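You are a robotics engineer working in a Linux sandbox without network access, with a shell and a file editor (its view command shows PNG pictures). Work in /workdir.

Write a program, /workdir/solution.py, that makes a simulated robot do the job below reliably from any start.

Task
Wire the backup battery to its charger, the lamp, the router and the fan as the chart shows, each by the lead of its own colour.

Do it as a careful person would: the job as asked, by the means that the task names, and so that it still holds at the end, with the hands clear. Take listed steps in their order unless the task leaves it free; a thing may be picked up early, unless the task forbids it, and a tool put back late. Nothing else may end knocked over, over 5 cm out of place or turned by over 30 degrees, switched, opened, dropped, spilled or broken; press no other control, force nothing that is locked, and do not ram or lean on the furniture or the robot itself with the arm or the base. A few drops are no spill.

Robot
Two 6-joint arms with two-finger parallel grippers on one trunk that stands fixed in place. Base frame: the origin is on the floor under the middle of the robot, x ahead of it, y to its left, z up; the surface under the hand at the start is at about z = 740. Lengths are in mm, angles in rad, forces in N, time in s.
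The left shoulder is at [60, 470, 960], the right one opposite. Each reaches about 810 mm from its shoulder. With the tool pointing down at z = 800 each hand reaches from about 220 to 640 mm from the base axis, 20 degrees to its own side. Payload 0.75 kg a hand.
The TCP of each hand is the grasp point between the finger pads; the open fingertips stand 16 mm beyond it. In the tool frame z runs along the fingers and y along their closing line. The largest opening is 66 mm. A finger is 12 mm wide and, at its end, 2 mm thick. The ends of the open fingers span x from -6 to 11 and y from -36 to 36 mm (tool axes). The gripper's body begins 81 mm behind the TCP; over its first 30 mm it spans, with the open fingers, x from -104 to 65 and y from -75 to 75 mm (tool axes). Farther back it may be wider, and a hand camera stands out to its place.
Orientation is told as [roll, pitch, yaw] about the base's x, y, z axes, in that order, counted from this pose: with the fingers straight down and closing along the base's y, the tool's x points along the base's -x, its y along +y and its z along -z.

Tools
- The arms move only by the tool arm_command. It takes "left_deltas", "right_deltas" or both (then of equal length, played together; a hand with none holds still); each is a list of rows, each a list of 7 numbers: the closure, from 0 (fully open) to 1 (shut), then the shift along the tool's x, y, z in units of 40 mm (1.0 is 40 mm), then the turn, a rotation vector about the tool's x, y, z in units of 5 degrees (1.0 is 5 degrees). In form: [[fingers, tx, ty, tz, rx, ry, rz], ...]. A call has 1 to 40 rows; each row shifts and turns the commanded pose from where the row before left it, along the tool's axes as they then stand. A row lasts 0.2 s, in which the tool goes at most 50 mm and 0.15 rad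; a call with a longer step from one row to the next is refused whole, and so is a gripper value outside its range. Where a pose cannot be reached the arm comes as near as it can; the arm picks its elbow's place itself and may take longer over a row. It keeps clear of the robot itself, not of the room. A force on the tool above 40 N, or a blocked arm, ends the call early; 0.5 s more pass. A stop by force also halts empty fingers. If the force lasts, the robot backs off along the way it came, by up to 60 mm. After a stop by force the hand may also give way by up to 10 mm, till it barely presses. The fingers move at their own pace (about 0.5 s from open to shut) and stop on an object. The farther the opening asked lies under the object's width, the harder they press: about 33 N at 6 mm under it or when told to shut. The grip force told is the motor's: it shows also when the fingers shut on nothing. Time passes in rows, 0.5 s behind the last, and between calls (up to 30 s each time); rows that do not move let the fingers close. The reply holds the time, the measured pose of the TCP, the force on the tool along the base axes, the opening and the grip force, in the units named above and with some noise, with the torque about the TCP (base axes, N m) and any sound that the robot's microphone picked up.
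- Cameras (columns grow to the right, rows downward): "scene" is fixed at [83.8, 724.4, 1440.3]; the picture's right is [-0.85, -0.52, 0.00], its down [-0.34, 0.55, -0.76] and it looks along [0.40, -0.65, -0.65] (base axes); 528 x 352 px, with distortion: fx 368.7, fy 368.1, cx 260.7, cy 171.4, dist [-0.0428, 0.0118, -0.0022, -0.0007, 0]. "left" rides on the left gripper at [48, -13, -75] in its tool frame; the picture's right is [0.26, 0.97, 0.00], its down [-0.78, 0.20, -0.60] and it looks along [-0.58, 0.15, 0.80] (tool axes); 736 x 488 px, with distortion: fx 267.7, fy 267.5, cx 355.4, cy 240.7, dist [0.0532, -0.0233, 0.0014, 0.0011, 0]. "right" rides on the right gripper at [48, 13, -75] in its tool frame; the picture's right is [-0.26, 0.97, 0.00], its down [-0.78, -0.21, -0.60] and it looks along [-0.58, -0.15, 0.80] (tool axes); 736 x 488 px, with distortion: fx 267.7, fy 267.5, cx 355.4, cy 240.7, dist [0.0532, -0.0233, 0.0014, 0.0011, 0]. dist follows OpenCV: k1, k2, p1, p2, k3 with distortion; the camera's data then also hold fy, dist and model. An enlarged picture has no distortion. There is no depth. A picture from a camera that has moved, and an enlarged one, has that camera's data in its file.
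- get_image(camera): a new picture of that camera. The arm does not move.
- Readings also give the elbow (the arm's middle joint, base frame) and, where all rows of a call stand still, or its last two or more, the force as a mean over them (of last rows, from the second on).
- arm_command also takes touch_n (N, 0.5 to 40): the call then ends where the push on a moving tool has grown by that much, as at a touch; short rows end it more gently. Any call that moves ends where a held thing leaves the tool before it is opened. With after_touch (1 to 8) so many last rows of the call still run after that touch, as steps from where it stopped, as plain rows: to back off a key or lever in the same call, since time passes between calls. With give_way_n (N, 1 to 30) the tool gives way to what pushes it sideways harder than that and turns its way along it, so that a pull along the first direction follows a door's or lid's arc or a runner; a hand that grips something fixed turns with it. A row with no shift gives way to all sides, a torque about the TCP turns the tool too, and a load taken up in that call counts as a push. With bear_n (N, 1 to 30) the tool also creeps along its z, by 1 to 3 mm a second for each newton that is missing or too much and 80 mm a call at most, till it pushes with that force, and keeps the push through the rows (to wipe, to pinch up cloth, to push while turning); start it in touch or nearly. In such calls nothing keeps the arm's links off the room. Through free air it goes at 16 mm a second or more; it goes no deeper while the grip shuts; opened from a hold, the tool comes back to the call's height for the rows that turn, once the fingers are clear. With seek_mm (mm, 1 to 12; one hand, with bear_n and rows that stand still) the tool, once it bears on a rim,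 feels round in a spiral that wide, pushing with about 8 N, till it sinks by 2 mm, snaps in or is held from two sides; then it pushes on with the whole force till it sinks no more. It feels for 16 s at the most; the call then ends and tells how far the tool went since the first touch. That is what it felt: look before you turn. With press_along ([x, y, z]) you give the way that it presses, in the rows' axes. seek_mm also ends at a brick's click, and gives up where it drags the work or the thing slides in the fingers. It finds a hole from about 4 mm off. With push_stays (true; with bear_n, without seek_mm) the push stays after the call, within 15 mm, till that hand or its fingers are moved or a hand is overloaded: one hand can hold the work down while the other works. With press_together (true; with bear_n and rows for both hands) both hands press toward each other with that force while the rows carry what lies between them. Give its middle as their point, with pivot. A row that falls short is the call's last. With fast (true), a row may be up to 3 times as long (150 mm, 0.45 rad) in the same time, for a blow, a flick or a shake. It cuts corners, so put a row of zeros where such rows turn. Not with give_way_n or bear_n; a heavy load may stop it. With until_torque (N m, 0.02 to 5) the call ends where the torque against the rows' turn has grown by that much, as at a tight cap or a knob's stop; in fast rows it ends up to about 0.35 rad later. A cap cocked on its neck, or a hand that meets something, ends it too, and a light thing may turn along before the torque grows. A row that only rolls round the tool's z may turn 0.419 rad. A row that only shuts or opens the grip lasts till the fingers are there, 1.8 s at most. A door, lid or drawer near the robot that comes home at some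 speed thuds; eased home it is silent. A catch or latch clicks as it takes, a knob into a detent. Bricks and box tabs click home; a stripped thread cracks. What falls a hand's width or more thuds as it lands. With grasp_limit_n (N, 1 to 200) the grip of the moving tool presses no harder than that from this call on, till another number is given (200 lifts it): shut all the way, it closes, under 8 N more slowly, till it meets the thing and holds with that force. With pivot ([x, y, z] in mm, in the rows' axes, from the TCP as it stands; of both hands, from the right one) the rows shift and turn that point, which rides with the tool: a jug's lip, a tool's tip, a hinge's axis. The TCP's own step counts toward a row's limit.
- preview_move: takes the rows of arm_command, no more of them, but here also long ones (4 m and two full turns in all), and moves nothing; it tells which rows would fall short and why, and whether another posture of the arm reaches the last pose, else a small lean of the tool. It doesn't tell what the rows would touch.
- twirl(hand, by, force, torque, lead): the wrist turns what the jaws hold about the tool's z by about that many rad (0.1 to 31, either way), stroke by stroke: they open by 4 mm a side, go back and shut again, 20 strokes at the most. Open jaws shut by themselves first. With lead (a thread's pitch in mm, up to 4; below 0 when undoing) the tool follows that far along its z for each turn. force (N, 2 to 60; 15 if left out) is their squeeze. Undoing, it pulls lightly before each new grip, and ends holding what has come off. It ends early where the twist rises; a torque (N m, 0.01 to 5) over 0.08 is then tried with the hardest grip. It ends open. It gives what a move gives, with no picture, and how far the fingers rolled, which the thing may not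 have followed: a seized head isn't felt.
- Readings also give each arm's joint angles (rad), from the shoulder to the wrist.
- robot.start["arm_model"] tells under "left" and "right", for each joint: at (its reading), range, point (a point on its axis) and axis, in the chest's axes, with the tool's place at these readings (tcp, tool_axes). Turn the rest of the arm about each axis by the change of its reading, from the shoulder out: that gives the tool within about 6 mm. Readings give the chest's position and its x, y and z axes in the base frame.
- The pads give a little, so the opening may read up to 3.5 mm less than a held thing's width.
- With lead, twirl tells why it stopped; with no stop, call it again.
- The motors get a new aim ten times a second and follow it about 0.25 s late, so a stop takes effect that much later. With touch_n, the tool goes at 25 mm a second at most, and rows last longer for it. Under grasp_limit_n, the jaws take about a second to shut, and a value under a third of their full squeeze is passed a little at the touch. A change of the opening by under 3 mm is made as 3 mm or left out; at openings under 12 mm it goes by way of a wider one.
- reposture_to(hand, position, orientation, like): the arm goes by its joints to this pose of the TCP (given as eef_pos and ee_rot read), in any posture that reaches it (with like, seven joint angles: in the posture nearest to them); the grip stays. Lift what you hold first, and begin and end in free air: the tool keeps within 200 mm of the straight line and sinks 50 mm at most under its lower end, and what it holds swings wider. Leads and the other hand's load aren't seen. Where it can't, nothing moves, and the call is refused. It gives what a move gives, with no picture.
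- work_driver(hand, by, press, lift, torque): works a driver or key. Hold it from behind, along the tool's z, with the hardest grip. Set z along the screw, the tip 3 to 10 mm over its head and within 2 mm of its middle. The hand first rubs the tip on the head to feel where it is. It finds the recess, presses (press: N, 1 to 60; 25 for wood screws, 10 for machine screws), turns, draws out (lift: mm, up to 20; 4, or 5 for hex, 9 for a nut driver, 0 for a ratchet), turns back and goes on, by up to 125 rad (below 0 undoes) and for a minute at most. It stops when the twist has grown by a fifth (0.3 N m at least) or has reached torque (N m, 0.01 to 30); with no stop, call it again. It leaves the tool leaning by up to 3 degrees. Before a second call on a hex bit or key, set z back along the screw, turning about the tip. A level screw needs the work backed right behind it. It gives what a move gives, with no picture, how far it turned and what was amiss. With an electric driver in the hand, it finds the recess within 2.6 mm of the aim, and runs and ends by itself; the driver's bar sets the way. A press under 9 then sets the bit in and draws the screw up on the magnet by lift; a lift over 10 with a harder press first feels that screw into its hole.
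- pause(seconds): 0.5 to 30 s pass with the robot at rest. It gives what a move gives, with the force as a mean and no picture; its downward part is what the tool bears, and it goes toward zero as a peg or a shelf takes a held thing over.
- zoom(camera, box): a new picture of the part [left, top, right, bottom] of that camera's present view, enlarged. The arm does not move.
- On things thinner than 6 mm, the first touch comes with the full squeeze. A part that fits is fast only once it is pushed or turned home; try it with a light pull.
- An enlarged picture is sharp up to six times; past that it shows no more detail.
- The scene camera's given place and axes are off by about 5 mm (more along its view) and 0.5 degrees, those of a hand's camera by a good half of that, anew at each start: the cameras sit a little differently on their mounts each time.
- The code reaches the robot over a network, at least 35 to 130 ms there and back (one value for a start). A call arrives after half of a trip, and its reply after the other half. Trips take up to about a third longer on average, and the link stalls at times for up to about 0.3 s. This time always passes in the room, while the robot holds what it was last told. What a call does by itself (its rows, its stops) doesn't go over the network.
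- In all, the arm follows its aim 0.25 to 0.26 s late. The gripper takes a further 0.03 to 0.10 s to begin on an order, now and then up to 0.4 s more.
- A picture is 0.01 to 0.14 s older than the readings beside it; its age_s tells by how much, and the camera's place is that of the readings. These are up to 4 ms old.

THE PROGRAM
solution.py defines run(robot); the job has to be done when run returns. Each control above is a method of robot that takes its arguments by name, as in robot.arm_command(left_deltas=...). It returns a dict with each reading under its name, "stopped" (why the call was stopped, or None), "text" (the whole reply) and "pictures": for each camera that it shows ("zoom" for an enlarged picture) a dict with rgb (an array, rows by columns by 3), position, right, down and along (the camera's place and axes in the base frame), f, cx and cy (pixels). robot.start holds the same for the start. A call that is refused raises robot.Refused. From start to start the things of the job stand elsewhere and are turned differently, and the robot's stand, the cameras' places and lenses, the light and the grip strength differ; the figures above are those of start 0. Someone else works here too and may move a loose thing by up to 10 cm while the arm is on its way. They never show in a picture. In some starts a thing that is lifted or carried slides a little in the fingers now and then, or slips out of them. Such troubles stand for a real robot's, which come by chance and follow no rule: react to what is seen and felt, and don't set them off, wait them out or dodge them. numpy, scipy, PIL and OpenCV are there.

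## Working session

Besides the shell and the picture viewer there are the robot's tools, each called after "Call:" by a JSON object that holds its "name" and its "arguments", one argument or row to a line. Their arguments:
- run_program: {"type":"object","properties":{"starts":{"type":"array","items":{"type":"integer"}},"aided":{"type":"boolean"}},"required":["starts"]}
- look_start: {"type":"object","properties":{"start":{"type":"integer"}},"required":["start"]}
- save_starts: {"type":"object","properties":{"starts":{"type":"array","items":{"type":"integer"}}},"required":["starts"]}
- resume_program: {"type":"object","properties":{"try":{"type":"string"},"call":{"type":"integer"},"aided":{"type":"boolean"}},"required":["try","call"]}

Start 0 reads:
t: 0.0
left_eef_pos: [351.0, 281.8, 1017.8]
left_ee_rot: [0.007, 0.009, 0.0]
left_wrist_force: [0.9, -1.0, 0.4]
left_wrist_torque: [0.0, 0.04, -0.02]
left_opening: 65.9
left_finger_force: 0.0
left_joint angles: [0.574, -0.024, 0.0, 1.742, 0.0, 1.436, 0.574]
left_elbow: [103.9, 442.2, 1261.0]
right_eef_pos: [346.0, -76.7, 993.7]
right_ee_rot: [-0.011, 0.005, -0.002]
right_wrist_force: [-0.6, 0.7, 0.3]
right_wrist_torque: [-0.01, 0.02, 0.0]
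right_opening: 65.9
right_finger_force: 0.1
right_joint angles: [0.942, 0.469, 0.0, 1.126, -0.002, 1.559, 0.944]
right_elbow: [170.9, -317.1, 1201.1]
chest position: [0.0, 0.1, 959.9]
chest axes: [[1.0, 0.0, 0.0], [0.0, 1.0, 0.0], [0.0, 0.0, 1.0]]
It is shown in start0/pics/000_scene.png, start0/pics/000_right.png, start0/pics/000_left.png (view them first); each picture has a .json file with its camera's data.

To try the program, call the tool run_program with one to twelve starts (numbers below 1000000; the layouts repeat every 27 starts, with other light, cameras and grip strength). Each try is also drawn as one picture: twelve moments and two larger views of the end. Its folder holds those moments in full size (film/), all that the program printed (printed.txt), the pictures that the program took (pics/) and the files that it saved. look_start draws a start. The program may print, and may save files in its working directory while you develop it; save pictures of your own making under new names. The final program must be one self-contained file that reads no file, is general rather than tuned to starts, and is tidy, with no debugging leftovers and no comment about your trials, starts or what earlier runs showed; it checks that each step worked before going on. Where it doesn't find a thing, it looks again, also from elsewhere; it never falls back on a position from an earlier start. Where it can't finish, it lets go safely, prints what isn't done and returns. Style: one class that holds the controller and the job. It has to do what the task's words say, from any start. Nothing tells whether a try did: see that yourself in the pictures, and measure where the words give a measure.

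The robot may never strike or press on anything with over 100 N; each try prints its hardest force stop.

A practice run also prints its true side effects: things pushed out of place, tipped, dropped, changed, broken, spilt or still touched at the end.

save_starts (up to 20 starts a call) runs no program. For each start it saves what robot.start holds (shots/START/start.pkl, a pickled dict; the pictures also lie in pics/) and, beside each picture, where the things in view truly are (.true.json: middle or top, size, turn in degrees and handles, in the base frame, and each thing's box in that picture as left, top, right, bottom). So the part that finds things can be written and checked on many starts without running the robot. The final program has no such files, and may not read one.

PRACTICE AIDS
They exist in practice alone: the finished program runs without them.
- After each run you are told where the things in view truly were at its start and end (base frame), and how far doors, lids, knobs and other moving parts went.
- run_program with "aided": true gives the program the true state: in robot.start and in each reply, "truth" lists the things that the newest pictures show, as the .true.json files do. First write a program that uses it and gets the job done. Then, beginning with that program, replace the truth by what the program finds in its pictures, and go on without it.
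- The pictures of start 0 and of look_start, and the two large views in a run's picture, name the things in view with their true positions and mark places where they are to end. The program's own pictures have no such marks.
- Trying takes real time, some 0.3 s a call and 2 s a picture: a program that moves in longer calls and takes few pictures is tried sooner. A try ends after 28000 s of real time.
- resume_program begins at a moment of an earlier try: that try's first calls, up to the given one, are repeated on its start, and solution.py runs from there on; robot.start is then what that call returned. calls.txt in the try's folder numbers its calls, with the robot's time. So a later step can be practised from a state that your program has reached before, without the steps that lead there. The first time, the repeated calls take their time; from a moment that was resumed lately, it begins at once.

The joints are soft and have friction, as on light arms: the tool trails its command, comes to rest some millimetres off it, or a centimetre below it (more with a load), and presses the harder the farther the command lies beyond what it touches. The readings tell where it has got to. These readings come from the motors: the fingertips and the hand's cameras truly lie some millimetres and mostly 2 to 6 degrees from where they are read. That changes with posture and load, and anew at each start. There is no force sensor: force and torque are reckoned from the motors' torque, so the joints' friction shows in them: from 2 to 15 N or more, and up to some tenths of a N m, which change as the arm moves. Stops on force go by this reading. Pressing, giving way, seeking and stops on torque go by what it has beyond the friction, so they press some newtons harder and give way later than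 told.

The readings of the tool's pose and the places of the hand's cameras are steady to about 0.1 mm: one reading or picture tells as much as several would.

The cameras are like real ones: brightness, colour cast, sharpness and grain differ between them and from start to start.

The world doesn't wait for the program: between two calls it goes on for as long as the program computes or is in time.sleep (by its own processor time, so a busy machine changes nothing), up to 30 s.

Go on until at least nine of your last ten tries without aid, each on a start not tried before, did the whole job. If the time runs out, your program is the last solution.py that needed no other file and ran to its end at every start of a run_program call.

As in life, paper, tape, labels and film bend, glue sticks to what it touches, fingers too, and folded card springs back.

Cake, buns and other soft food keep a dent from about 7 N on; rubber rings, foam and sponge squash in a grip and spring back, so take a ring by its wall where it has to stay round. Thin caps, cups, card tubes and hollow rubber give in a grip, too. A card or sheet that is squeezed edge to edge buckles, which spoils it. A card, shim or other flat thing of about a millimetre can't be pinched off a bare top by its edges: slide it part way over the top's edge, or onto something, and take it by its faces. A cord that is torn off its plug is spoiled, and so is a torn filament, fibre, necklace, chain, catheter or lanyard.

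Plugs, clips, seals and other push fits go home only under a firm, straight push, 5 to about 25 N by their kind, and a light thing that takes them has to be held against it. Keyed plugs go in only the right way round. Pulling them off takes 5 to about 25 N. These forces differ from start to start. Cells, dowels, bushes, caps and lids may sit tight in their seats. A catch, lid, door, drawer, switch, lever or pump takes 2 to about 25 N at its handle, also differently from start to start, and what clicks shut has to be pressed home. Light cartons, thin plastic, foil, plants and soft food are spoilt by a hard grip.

```bash
cd /workdir; ls -laR . | head -50; cat start0/pics/*.json; nproc; free -g; python3 -V; pip list 2>/dev/null
```

```text
.:
total 16
drwxr-xr-x  4 agent agent 4096 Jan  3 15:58 .
drwxr-xr-x 22 root  root  4096 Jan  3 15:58 ..
drwxr-xr-x  2 agent agent 4096 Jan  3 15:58 pics
drwxr-xr-x  3 agent agent 4096 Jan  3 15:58 start0

./pics:
total 8
drwxr-xr-x 2 agent agent 4096 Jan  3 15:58 .
drwxr-xr-x 4 agent agent 4096 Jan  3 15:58 ..

./start0:
total 12
drwxr-xr-x 3 agent agent 4096 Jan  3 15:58 .
drwxr-xr-x 4 agent agent 4096 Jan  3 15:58 ..
drwxr-xr-x 2 agent agent 4096 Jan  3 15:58 pics

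./start0/pics:
total 1204
drwxr-xr-x 2 agent agent   4096 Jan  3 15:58 .
drwxr-xr-x 3 agent agent   4096 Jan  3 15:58 ..
-rw-r--r-- 1 agent agent    273 Jan  1  1970 000_left.json
-rw-r--r-- 1 agent agent 418854 Jan  1  1970 000_left.png
-rw-r--r-- 1 agent agent    276 Jan  1  1970 000_right.json
-rw-r--r-- 1 agent agent 510844 Jan  1  1970 000_right.png
-rw-r--r-- 1 agent agent    275 Jan  1  1970 000_scene.json
-rw-r--r-- 1 agent agent 276093 Jan  1  1970 000_scene.png
{"position": [302.2, 269.5, 1093.5], "right": [-0.255, 0.9668, 0.0107], "down": [0.7814, 0.1995, 0.5913], "along": [0.5697, 0.1592, -0.8064], "f": 267.7, "cx": 355.4, "cy": 240.7, "fy": 267.5, "dist": [0.0532, -0.0233, 0.0014, 0.0011, 0], "model": "radial", "age_s": 0.128}{"position": [297.6, -63.5, 1068.9], "right": [0.2576, 0.9662, -0.0093], "down": [0.7783, -0.2018, 0.5947], "along": [0.5727, -0.1604, -0.8039], "f": 267.7, "cx": 355.4, "cy": 240.7, "fy": 267.5, "dist": [0.0532, -0.0233, 0.0014, 0.0011, 0], "model": "radial", "age_s": 0.125}{"position": [83.8, 724.4, 1440.3], "right": [-0.8513, -0.5246, 0.0], "down": [-0.3408, 0.553, -0.7603], "along": [0.3989, -0.6473, -0.6495], "f": 368.7, "cx": 260.7, "cy": 171.4, "fy": 368.1, "dist": [-0.0428, 0.0118, -0.0022, -0.0007, 0], "model": "radial", "age_s": 0.135}2
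               total        used        free      shared  buff/cache   available
Mem:               3           0           3           0           0           3
Swap:              0           0           0
Python 3.13.15
```

View /workdir/start0/pics/000_scene.png

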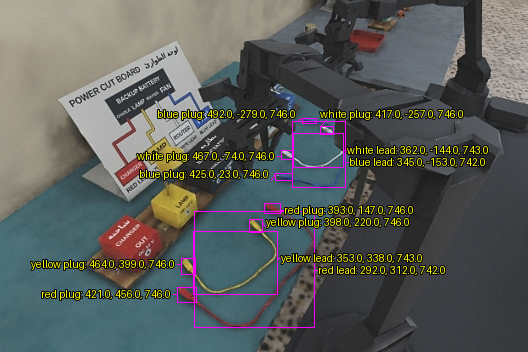

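View /workdir/start0/pics/000_right.png

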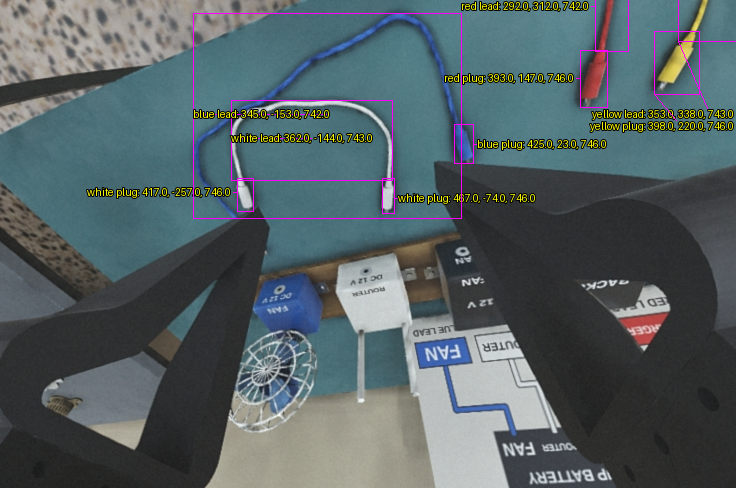

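View /workdir/start0/pics/000_left.png

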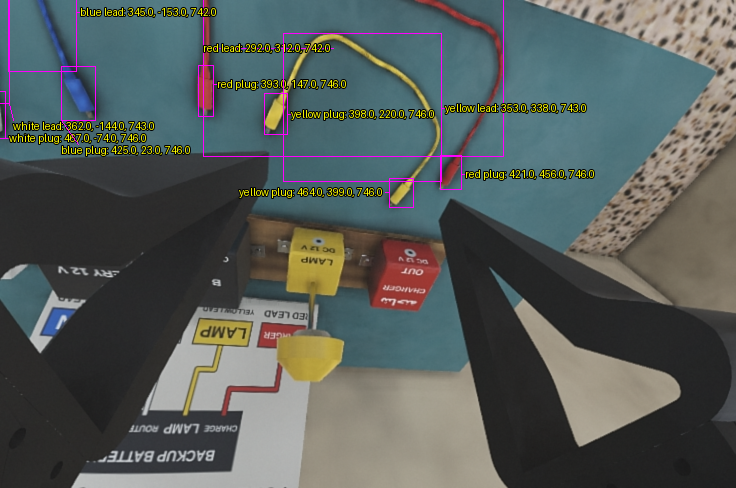

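Call:
{"name": "save_starts", "arguments": {
  "starts": [0,1,2,3,4,5,6,7,8,9,10,11,12,13]
}}

```text
shots/0: start.pkl, pics/000_scene.true.json, pics/000_right.true.json, pics/000_left.true.json
shots/1: start.pkl, pics/000_scene.true.json, pics/000_right.true.json, pics/000_left.true.json
shots/2: start.pkl, pics/000_scene.true.json, pics/000_right.true.json, pics/000_left.true.json
shots/3: start.pkl, pics/000_scene.true.json, pics/000_right.true.json, pics/000_left.true.json
shots/4: start.pkl, pics/000_scene.true.json, pics/000_right.true.json, pics/000_left.true.json
shots/5: start.pkl, pics/000_scene.true.json, pics/000_right.true.json, pics/000_left.true.json
shots/6: start.pkl, pics/000_scene.true.json, pics/000_right.true.json, pics/000_left.true.json
shots/7: start.pkl, pics/000_scene.true.json, pics/000_right.true.json, pics/000_left.true.json
shots/8: start.pkl, pics/000_scene.true.json, pics/000_right.true.json, pics/000_left.true.json
shots/9: start.pkl, pics/000_scene.true.json, pics/000_right.true.json, pics/000_left.true.json
shots/10: start.pkl, pics/000_scene.true.json, pics/000_right.true.json, pics/000_left.true.json
shots/11: start.pkl, pics/000_scene.true.json, pics/000_right.true.json, pics/000_left.true.json
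shots/12: start.pkl, pics/000_scene.true.json, pics/000_right.true.json, pics/000_left.true.json
shots/13: start.pkl, pics/000_scene.true.json, pics/000_right.true.json, pics/000_left.true.json
```

Call:
{"name": "look_start", "arguments": {
  "start": 1
}}

```text
t: 0.0
left_eef_pos: [337.9, 106.7, 993.7]
left_ee_rot: [0.009, 0.003, 0.0]
left_wrist_force: [0.0, 0.3, 0.1]
left_wrist_torque: [-0.03, 0.03, 0.01]
left_opening: 66.0
left_finger_force: 0.0
left_joint angles: [0.918, 0.356, 0.0, 1.304, -0.002, 1.491, 0.918]
left_elbow: [157.0, 342.0, 1220.0]
right_eef_pos: [311.9, -168.8, 1073.5]
right_ee_rot: [-0.012, 0.005, 0.0]
right_wrist_force: [-0.7, -0.4, 0.1]
right_wrist_torque: [-0.02, -0.04, 0.0]
right_opening: 66.0
right_finger_force: 0.0
right_joint angles: [0.876, 0.124, 0.0, 1.37, -0.003, 1.662, 0.874]
right_elbow: [121.9, -395.8, 1249.8]
chest position: [-0.1, -0.0, 959.9]
chest axes: [[1.0, 0.0, 0.0], [0.0, 1.0, 0.0], [0.0, 0.0, 1.0]]
pictures: runs/002_start1/pics/000_scene.png, runs/002_start1/pics/000_right.png, runs/002_start1/pics/000_left.png
```

```bash
cd /workdir; ls shots/0 shots/0/pics; cat shots/0/pics/000_scene.true.json; echo; cat shots/0/pics/000_left.true.json; python3 -c "
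import pickle
d=pickle.load(open('shots/0/start.pkl','rb'))
for k,v in d.items():
    if k=='pictures':
        for c,p in v.items():
            print(c,{a:(b if a!='rgb' else b.shape) for a,b in p.items()})
    else: print(k,repr(v))
import numpy,scipy,cv2,PIL
print(numpy.__version__,scipy.__version__,cv2.__version__,PIL.__version__)
"
```

```text
shots/0:
pics
start.pkl

shots/0/pics:
000_left.json
000_left.png
000_left.true.json
000_right.json
000_right.png
000_right.true.json
000_scene.json
000_scene.png
000_scene.true.json
{"time_s": 0.0, "things": [{"name": "red lead", "centre": [292.0, 312.0, 742.0], "corners": [[398.0, 458.0, 746.0], [288.0, 451.0, 742.0], [263.0, 175.0, 742.0], [371.0, 149.0, 746.0]], "top_z": 746.0, "box": [194, 211, 314, 327]}, {"name": "red plug", "centre": [421.0, 456.0, 746.0], "size": [13.0, 13.0, 50.0], "yaw": -95.0, "tilt": 90, "foot_top_z": [740.0, 753.0], "box": [177, 287, 196, 302]}, {"name": "red plug", "centre": [393.0, 147.0, 746.0], "size": [13.0, 13.0, 50.0], "yaw": -95.0, "tilt": 90, "foot_top_z": [740.0, 753.0], "box": [264, 203, 280, 213]}, {"name": "yellow lead", "centre": [353.0, 338.0, 743.0], "corners": [[442.0, 407.0, 746.0], [378.0, 421.0, 742.0], [316.0, 264.0, 742.0], [377.0, 228.0, 746.0]], "top_z": 746.0, "box": [193, 231, 277, 294]}, {"name": "yellow plug", "centre": [464.0, 399.0, 746.0], "size": [13.0, 13.0, 50.0], "yaw": -110.0, "tilt": 90, "foot_top_z": [740.0, 753.0], "box": [181, 258, 195, 274]}, {"name": "yellow plug", "centre": [398.0, 220.0, 746.0], "size": [13.0, 13.0, 50.0], "yaw": -110.0, "tilt": 90, "foot_top_z": [740.0, 753.0], "box": [249, 219, 262, 232]}, {"name": "white lead", "centre": [362.0, -144.0, 743.0], "corners": [[445.0, -68.0, 746.0], [376.0, -64.0, 742.0], [333.0, -220.0, 742.0], [395.0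, -251.0, 746.0]], "top_z": 746.0, "box": [293, 133, 343, 167]}, {"name": "white plug", "centre": [417.0, -257.0, 746.0], "size": [13.0, 13.0, 50.0], "yaw": -105.0, "tilt": 90, "foot_top_z": [740.0, 753.0], "box": [320, 126, 333, 134]}, {"name": "white plug", "centre": [467.0, -74.0, 746.0], "size": [13.0, 13.0, 50.0], "yaw": -105.0, "tilt": 90, "foot_top_z": [740.0, 753.0], "box": [281, 150, 293, 159]}, {"name": "blue lead", "centre": [345.0, -153.0, 742.0], "corners": [[470.0, -284.0, 746.0], [403.0, 18.0, 746.0], [296.0, -20.0, 742.0], [355.0, -290.0, 742.0]], "top_z": 746.0, "box": [292, 121, 345, 187]}, {"name": "blue plug", "centre": [492.0, -279.0, 746.0], "size": [13.0, 13.0, 50.0], "yaw": -77.0, "tilt": 90, "foot_top_z": [740.0, 753.0], "box": [302, 118, 316, 123]}, {"name": "blue plug", "centre": [425.0, 23.0, 746.0], "size": [13.0, 13.0, 50.0], "yaw": -78.0, "tilt": 90, "foot_top_z": [740.0, 753.0], "box": [275, 173, 292, 180]}]}
{"time_s": 0.0, "things": [{"name": "red lead", "centre": [292.0, 312.0, 742.0], "corners": [[398.0, 458.0, 746.0], [288.0, 451.0, 742.0], [263.0, 175.0, 742.0], [371.0, 149.0, 746.0]], "top_z": 746.0, "box": [203, -55, 503, 156]}, {"name": "red plug", "centre": [421.0, 456.0, 746.0], "size": [13.0, 13.0, 50.0], "yaw": -95.0, "tilt": 90, "foot_top_z": [740.0, 753.0], "box": [440, 155, 461, 189]}, {"name": "red plug", "centre": [393.0, 147.0, 746.0], "size": [13.0, 13.0, 50.0], "yaw": -95.0, "tilt": 90, "foot_top_z": [740.0, 753.0], "box": [198, 65, 213, 116]}, {"name": "yellow lead", "centre": [353.0, 338.0, 743.0], "corners": [[442.0, 407.0, 746.0], [378.0, 421.0, 742.0], [316.0, 264.0, 742.0], [377.0, 228.0, 746.0]], "top_z": 746.0, "box": [283, 33, 441, 181]}, {"name": "yellow plug", "centre": [464.0, 399.0, 746.0], "size": [13.0,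 13.0, 50.0], "yaw": -110.0, "tilt": 90, "foot_top_z": [740.0, 753.0], "box": [389, 178, 413, 207]}, {"name": "yellow plug", "centre": [398.0, 220.0, 746.0], "size": [13.0, 13.0, 50.0], "yaw": -110.0, "tilt": 90, "foot_top_z": [740.0, 753.0], "box": [264, 93, 287, 134]}, {"name": "white lead", "centre": [362.0, -144.0, 743.0], "corners": [[445.0, -68.0, 746.0], [376.0, -64.0, 742.0], [333.0, -220.0, 742.0], [395.0, -251.0, 746.0]], "top_z": 746.0, "box": [-58, -13, 9, 103]}, {"name": "white plug", "centre": [417.0, -257.0, 746.0], "size": [13.0, 13.0, 50.0], "yaw": -105.0, "tilt": 90, "foot_top_z": [740.0, 753.0]}, {"name": "white plug", "centre": [467.0, -74.0, 746.0], "size": [13.0, 13.0, 50.0], "yaw": -105.0, "tilt": 90, "foot_top_z": [740.0, 753.0], "box": [-19, 91, 5, 138]}, {"name": "blue lead", "centre": [345.0, -153.0, 742.0], "corners": [[470.0, -284.0, 746.0], [403.0, 18.0, 746.0], [296.0, -20.0, 742.0], [355.0, -290.0, 742.0]], "top_z": 746.0, "box": [8, -46, 76, 71]}, {"name": "blue plug", "centre": [492.0, -279.0, 746.0], "size": [13.0, 13.0, 50.0], "yaw": -77.0, "tilt": 90, "foot_top_z": [740.0, 753.0]}, {"name": "blue plug", "centre": [425.0, 23.0, 746.0], "size": [13.0, 13.0, 50.0], "yaw": -78.0, "tilt": 90, "foot_top_z": [740.0, 753.0], "box": [61, 66, 95, 120]}]}stopped None
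text 't: 0.0\nleft_eef_pos: [351.0, 281.8, 1017.8]\nleft_ee_rot: [0.007, 0.009, 0.0]\nleft_wrist_force: [0.9, -1.0, 0.4]\nleft_wrist_torque: [0.0, 0.04, -0.02]\nleft_opening: 65.9\nleft_finger_force: 0.0\nleft_joint angles: [0.574, -0.024, 0.0, 1.742, 0.0, 1.436, 0.574]\nleft_elbow: [103.9, 442.2, 1261.0]\nright_eef_pos: [346.0, -76.7, 993.7]\nright_ee_rot: [-0.011, 0.005, -0.002]\nright_wrist_force: [-0.6, 0.7, 0.3]\nright_wrist_torque: [-0.01, 0.02, 0.0]\nright_opening: 65.9\nright_finger_force: 0.1\nright_joint angles: [0.942, 0.469, 0.0, 1.126, -0.002, 1.559, 0.944]\nright_elbow: [170.9, -317.1, 1201.1]\nchest position: [0.0, 0.1, 959.9]\nchest axes: [[1.0, 0.0, 0.0], [0.0, 1.0, 0.0], [0.0, 0.0, 1.0]]'
t 0.0
left_eef_pos [351.0, 281.8, 1017.8]
left_ee_rot [0.007, 0.009, 0.0]
left_wrist_force [0.9, -1.0, 0.4]
left_wrist_torque [0.0, 0.04, -0.02]
left_opening 65.9
left_finger_force 0.0
left_joint angles [0.574, -0.024, 0.0, 1.742, 0.0, 1.436, 0.574]
left_elbow [103.9, 442.2, 1261.0]
right_eef_pos [346.0, -76.7, 993.7]
right_ee_rot [-0.011, 0.005, -0.002]
right_wrist_force [-0.6, 0.7, 0.3]
right_wrist_torque [-0.01, 0.02, 0.0]
right_opening 65.9
right_finger_force 0.1
right_joint angles [0.942, 0.469, 0.0, 1.126, -0.002, 1.559, 0.944]
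right_elbow [170.9, -317.1, 1201.1]
chest position [0.0, 0.1, 959.9]
chest axes [[1.0, 0.0, 0.0], [0.0, 1.0, 0.0], [0.0, 0.0, 1.0]]
scene {'position': array([  83.8,  724.4, 1440.3]), 'right': array([-0.8513, -0.5246,  0.    ]), 'down': array([-0.3408,  0.553 , -0.7603]), 'along': array([ 0.3989, -0.6473, -0.6495]), 'f': 368.7, 'cx': 260.7, 'cy': 171.4, 'fy': 368.1, 'dist': array([-0.0428,  0.0118, -0.0022, -0.0007,  0.    ]), 'model': 'radial', 'age_s': 0.135, 'rgb': (352, 528, 3)}
right {'position': array([ 297.6,  -63.5, 1068.9]), 'right': array([ 0.2576,  0.9662, -0.0093]), 'down': array([ 0.7783, -0.2018,  0.5947]), 'along': array([ 0.5727, -0.1604, -0.8039]), 'f': 267.7, 'cx': 355.4, 'cy': 240.7, 'fy': 267.5, 'dist': array([ 0.0532, -0.0233,  0.0014,  0.0011,  0.    ]), 'model': 'radial', 'age_s': 0.125, 'rgb': (488, 736, 3)}
left {'position': array([ 302.2,  269.5, 1093.5]), 'right': array([-0.255 ,  0.9668,  0.0107]), 'down': array([0.7814, 0.1995, 0.5913]), 'along': array([ 0.5697,  0.1592, -0.8064]), 'f': 267.7, 'cx': 355.4, 'cy': 240.7, 'fy': 267.5, 'dist': array([ 0.0532, -0.0233,  0.0014,  0.0011,  0.    ]), 'model': 'radial', 'age_s': 0.128, 'rgb': (488, 736, 3)}
arm_model {'left': {'at': [0.57491, -0.02478, 0.0, 1.74201, -0.0007, 1.43693, 0.57386], 'range': [[-3.05433, 3.05433], [-1.81514, 1.22173], [0.0, 0.0], [0.03491, 3.10669], [-3.05433, 3.05433], [-1.8326, 2.19911], [-3.05433, 3.05433]], 'point': [[60.0, 470.0, -48.0], [60.0, 470.0, 0.0], [60.0, 470.0, 0.0], [103.7, 441.7, 301.4], [269.8, 334.1, 272.2], [352.8, 280.3, 257.6], [351.7, 281.1, 152.9]], 'axis': [[0.0, 0.0, -1.0], [0.5437, 0.8393, 0.0], [0.0, 0.0, 0.0], [0.5437, 0.8393, 0.0], [-0.8303, 0.5379, 0.1459], [0.5438, 0.8392, 0.0008], [0.0101, -0.0075, 0.9999]], 'slides': [False, False, False, False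, False, False, False], 'tcp': [350.9, 281.8, 57.9], 'tool_axes': [[-1.0, 0.0003, 0.0094], [0.0004, 1.0, 0.0075], [-0.0094, 0.0075, -0.9999]]}, 'right': {'at': [0.943, 0.4688, 0.0, 1.12609, -0.00122, 1.55788, 0.94352], 'range': [[-3.05433, 3.05433], [-1.81514, 1.22173], [0.0, 0.0], [0.03491, 3.10669], [-3.05433, 3.05433], [-1.8326, 2.19911], [-3.05433, 3.05433]], 'point': [[60.0, -470.0, -48.1], [60.0, -470.0, 0.0], [60.0, -470.0, 0.0], [170.8, -317.3, 240.7], [288.3, -155.5, 235.9], [347.0, -74.6, 233.5], [346.4, -75.6, 128.7]], 'axis': [[0.0, 0.0, 1.0], [-0.8093, 0.5874, 0.0], [0.0, 0.0, 0.0], [-0.8093, 0.5874, 0.0], [0.5872, 0.8091, -0.0241], [-0.8093, 0.5874, -0.0012], [-0.0057, -0.0098, -0.9999]], 'slides': [False, False, False, False, False, False, False], 'tcp': [345.9, -76.5, 33.8], 'tool_axes': [[-1.0, 0.0013, 0.0049], [0.0013, 1.0, -0.0098], [-0.0049, -0.0098, -0.9999]]}}
2.3.5 1.16.1 4.12.0 12.3.0
```

Call:
{"name": "save_starts", "arguments": {
  "starts": [14,15,16,17,18,19,20,21,22,23,24,25,26]
}}

```text
shots/14: start.pkl, pics/000_scene.true.json, pics/000_right.true.json, pics/000_left.true.json
shots/15: start.pkl, pics/000_scene.true.json, pics/000_right.true.json, pics/000_left.true.json
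shots/16: start.pkl, pics/000_scene.true.json, pics/000_right.true.json, pics/000_left.true.json
shots/17: start.pkl, pics/000_scene.true.json, pics/000_right.true.json, pics/000_left.true.json
shots/18: start.pkl, pics/000_scene.true.json, pics/000_right.true.json, pics/000_left.true.json
shots/19: start.pkl, pics/000_scene.true.json, pics/000_right.true.json, pics/000_left.true.json
shots/20: start.pkl, pics/000_scene.true.json, pics/000_right.true.json, pics/000_left.true.json
shots/21: start.pkl, pics/000_scene.true.json, pics/000_right.true.json, pics/000_left.true.json
shots/22: start.pkl, pics/000_scene.true.json, pics/000_right.true.json, pics/000_left.true.json
shots/23: start.pkl, pics/000_scene.true.json, pics/000_right.true.json, pics/000_left.true.json
shots/24: start.pkl, pics/000_scene.true.json, pics/000_right.true.json, pics/000_left.true.json
shots/25: start.pkl, pics/000_scene.true.json, pics/000_right.true.json, pics/000_left.true.json
shots/26: start.pkl, pics/000_scene.true.json, pics/000_right.true.json, pics/000_left.true.json
```

```bash
cd /workdir; mkdir -p tmp; cat > mont.py <<'E'
import pickle,sys,numpy as np
from PIL import Image,ImageDraw
def mont(ims,cols,fn,labels=None):
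    w=max(i.shape[1] for i in ims);h=max(i.shape[0] for i in ims)
    rows=(len(ims)+cols-1)//cols
    M=Image.new('RGB',(w*cols,h*rows))
    d=ImageDraw.Draw(M)
    for k,i in enumerate(ims):
        M.paste(Image.fromarray(i),(w*(k%cols),h*(k//cols)))
        if labels: d.text((w*(k%cols)+3,h*(k//cols)+3),str(labels[k]),fill=(255,0,255))
    M.save(fn)
if __name__=='__main__':
    D=[pickle.load(open(f'shots/{s}/start.pkl','rb')) for s in range(27)]
    for g in range(3):
        mont([D[s]['pictures']['scene']['rgb'] for s in range(9*g,9*g+9)],3,f'tmp/scene{g}.png',range(9*g,9*g+9))
    for s in range(27):
        d=D[s];p=d['pictures']
        print(s,d['left_eef_pos'],d['right_eef_pos'],p['scene']['position'],p['scene']['f'],p['scene']['rgb'].shape,p['left']['f'],p['left']['rgb'].shape,p['left']['dist'],d['chest position'])
E
python3 mont.py
```

```text
0 [351.0, 281.8, 1017.8] [346.0, -76.7, 993.7] [  83.8  724.4 1440.3] 368.7 (352, 528, 3) 267.7 (488, 736, 3) [ 0.0532 -0.0233  0.0014  0.0011  0.    ] [0.0, 0.1, 959.9]
1 [337.9, 106.7, 993.7] [311.9, -168.8, 1073.5] [ 252.3 -763.6 1423.6] 355.3 (352, 528, 3) 267.7 (488, 736, 3) [ 0.0532 -0.0233  0.0014  0.0011  0.    ] [-0.1, -0.0, 959.9]
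2 [335.1, 115.1, 994.1] [334.0, -117.9, 1037.2] [ 144.5  694.3 1440.2] 356.4 (352, 528, 3) 267.7 (488, 736, 3) [ 0.0532 -0.0233  0.0014  0.0011  0.    ] [-0.1, 0.1, 960.1]
3 [378.0, 179.0, 994.4] [377.3, -180.8, 994.9] [ 299.1  676.2 1470.1] 358.6 (352, 528, 3) 267.7 (488, 736, 3) [ 0.0532 -0.0233  0.0014  0.0011  0.    ] [0.1, -0.1, 960.1]
4 [372.9, 189.2, 1026.3] [377.0, -180.0, 993.9] [ 122.4  964.4 1648.8] 461.3 (352, 528, 3) 267.7 (488, 736, 3) [ 0.0532 -0.0233  0.0014  0.0011  0.    ] [0.1, -0.1, 959.9]
5 [331.4, 126.6, 1037.7] [334.6, -115.7, 1029.8] [ -47.9 -829.4 2267.7] 461.3 (352, 528, 3) 267.7 (488, 736, 3) [ 0.0532 -0.0233  0.0014  0.0011  0.    ] [-0.2, -0.0, 960.0]
6 [339.2, 245.2, 1067.1] [352.8, -25.0, 991.5] [ 262.7 -716.6 1371.7] 360.4 (352, 528, 3) 267.7 (488, 736, 3) [ 0.0532 -0.0233  0.0014  0.0011  0.    ] [0.0, -0.0, 959.9]
7 [349.6, 57.2, 993.1] [408.3, -324.3, 1040.4] [ 229.3  411.  1614.7] 365.8 (352, 528, 3) 267.7 (488, 736, 3) [ 0.0532 -0.0233  0.0014  0.0011  0.    ] [-0.2, 0.1, 960.2]
8 [356.0, 219.8, 1026.3] [337.2, -106.5, 992.8] [ 167.2  767.9 1385.1] 365.6 (352, 528, 3) 267.7 (488, 736, 3) [ 0.0532 -0.0233  0.0014  0.0011  0.    ] [-0.1, 0.1, 959.8]
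9 [282.0, 70.0, 1056.4] [324.0, -264.5, 1112.0] [ 390.9  643.4 1355.4] 391.9 (352, 528, 3) 267.7 (488, 736, 3) [ 0.0532 -0.0233  0.0014  0.0011  0.    ] [0.1, 0.1, 960.0]
10 [261.6, 125.9, 1097.2] [273.1, -98.8, 1075.7] [ 109.3  719.6 1419.2] 370.4 (352, 528, 3) 267.7 (488, 736, 3) [ 0.0532 -0.0233  0.0014  0.0011  0.    ] [-0.1, 0.1, 960.1]
11 [265.6, 117.5, 1066.5] [313.8, -164.8, 1071.7] [ -16.1  966.7 2215.6] 461.3 (352, 528, 3) 267.7 (488, 736, 3) [ 0.0532 -0.0233  0.0014  0.0011  0.    ] [0.0, 0.0, 960.0]
12 [389.0, 277.6, 1041.8] [287.8, -34.1, 1053.5] [ 116.1 -959.1 1520.2] 461.3 (352, 528, 3) 267.7 (488, 736, 3) [ 0.0532 -0.0233  0.0014  0.0011  0.    ] [-0.1, -0.1, 959.9]
13 [376.0, 182.6, 993.8] [262.5, -123.5, 1095.8] [ 117.6 -612.8 1471.6] 387.6 (352, 528, 3) 267.7 (488, 736, 3) [ 0.0532 -0.0233  0.0014  0.0011  0.    ] [-0.2, 0.1, 960.0]
14 [318.1, 155.8, 1040.3] [377.7, -177.9, 993.5] [ 156.5  683.4 1422.4] 379.3 (352, 528, 3) 267.7 (488, 736, 3) [ 0.0532 -0.0233  0.0014  0.0011  0.    ] [0.1, -0.2, 960.0]
15 [339.5, 101.5, 993.0] [267.8, -111.2, 1066.0] [ 248.8  679.4 1450.6] 370.4 (352, 528, 3) 267.7 (488, 736, 3) [ 0.0532 -0.0233  0.0014  0.0011  0.    ] [-0.1, -0.2, 960.1]
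16 [268.9, 108.8, 1079.1] [322.8, -146.2, 1046.5] [ 187.6 -745.2 1931.2] 461.3 (352, 528, 3) 267.7 (488, 736, 3) [ 0.0532 -0.0233  0.0014  0.0011  0.    ] [0.2, 0.1, 960.0]
17 [357.9, 217.2, 1054.0] [345.5, -75.3, 992.7] [ 140.2  791.2 1389.4] 371.3 (352, 528, 3) 267.7 (488, 736, 3) [ 0.0532 -0.0233  0.0014  0.0011  0.    ] [0.0, -0.1, 960.1]
18 [269.1, 109.6, 1075.9] [327.3, -136.0, 1015.5] [ 203.1  735.4 1367.5] 350.4 (352, 528, 3) 267.7 (488, 736, 3) [ 0.0532 -0.0233  0.0014  0.0011  0.    ] [0.1, -0.1, 959.9]
19 [259.6, 130.8, 1085.7] [316.0, -160.5, 1059.0] [ 163.9 -743.4 1373.2] 375.4 (352, 528, 3) 267.7 (488, 736, 3) [ 0.0532 -0.0233  0.0014  0.0011  0.    ] [0.0, 0.1, 960.2]
20 [355.2, 311.0, 1070.8] [351.2, -44.8, 993.1] [   9.6 1124.8 1537.4] 461.3 (352, 528, 3) 267.7 (488, 736, 3) [ 0.0532 -0.0233  0.0014  0.0011  0.    ] [0.2, -0.1, 960.0]
21 [319.6, 154.4, 1045.8] [379.6, -174.5, 993.6] [ 139.3  650.4 1439.8] 411.9 (352, 528, 3) 267.7 (488, 736, 3) [ 0.0532 -0.0233  0.0014  0.0011  0.    ] [0.1, 0.0, 959.9]
22 [369.0, 198.0, 1026.4] [347.2, -65.0, 992.8] [ 250.9  756.5 1446.1] 358.2 (352, 528, 3) 267.7 (488, 736, 3) [ 0.0532 -0.0233  0.0014  0.0011  0.    ] [0.0, -0.0, 959.9]
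23 [272.3, 100.7, 1062.5] [308.8, -174.4, 1088.6] [ 187.6 -770.7 1361.5] 394.3 (352, 528, 3) 267.7 (488, 736, 3) [ 0.0532 -0.0233  0.0014  0.0011  0.    ] [0.0, 0.0, 959.9]
24 [314.1, 163.5, 1101.1] [336.1, -110.4, 994.0] [ 189.1  -29.9 1794.1] 334.0 (352, 528, 3) 267.7 (488, 736, 3) [ 0.0532 -0.0233  0.0014  0.0011  0.    ] [0.0, 0.1, 960.1]
25 [338.1, 107.1, 993.6] [364.8, -205.2, 995.4] [ 432.9  686.4 1395.8] 356.4 (352, 528, 3) 267.7 (488, 736, 3) [ 0.0532 -0.0233  0.0014  0.0011  0.    ] [-0.0, -0.1, 960.0]
26 [318.2, 156.6, 1026.2] [312.9, -166.6, 1106.1] [ 297.3  555.1 1639.8] 360.9 (352, 528, 3) 267.7 (488, 736, 3) [ 0.0532 -0.0233  0.0014  0.0011  0.    ] [0.1, -0.1, 960.0]
```

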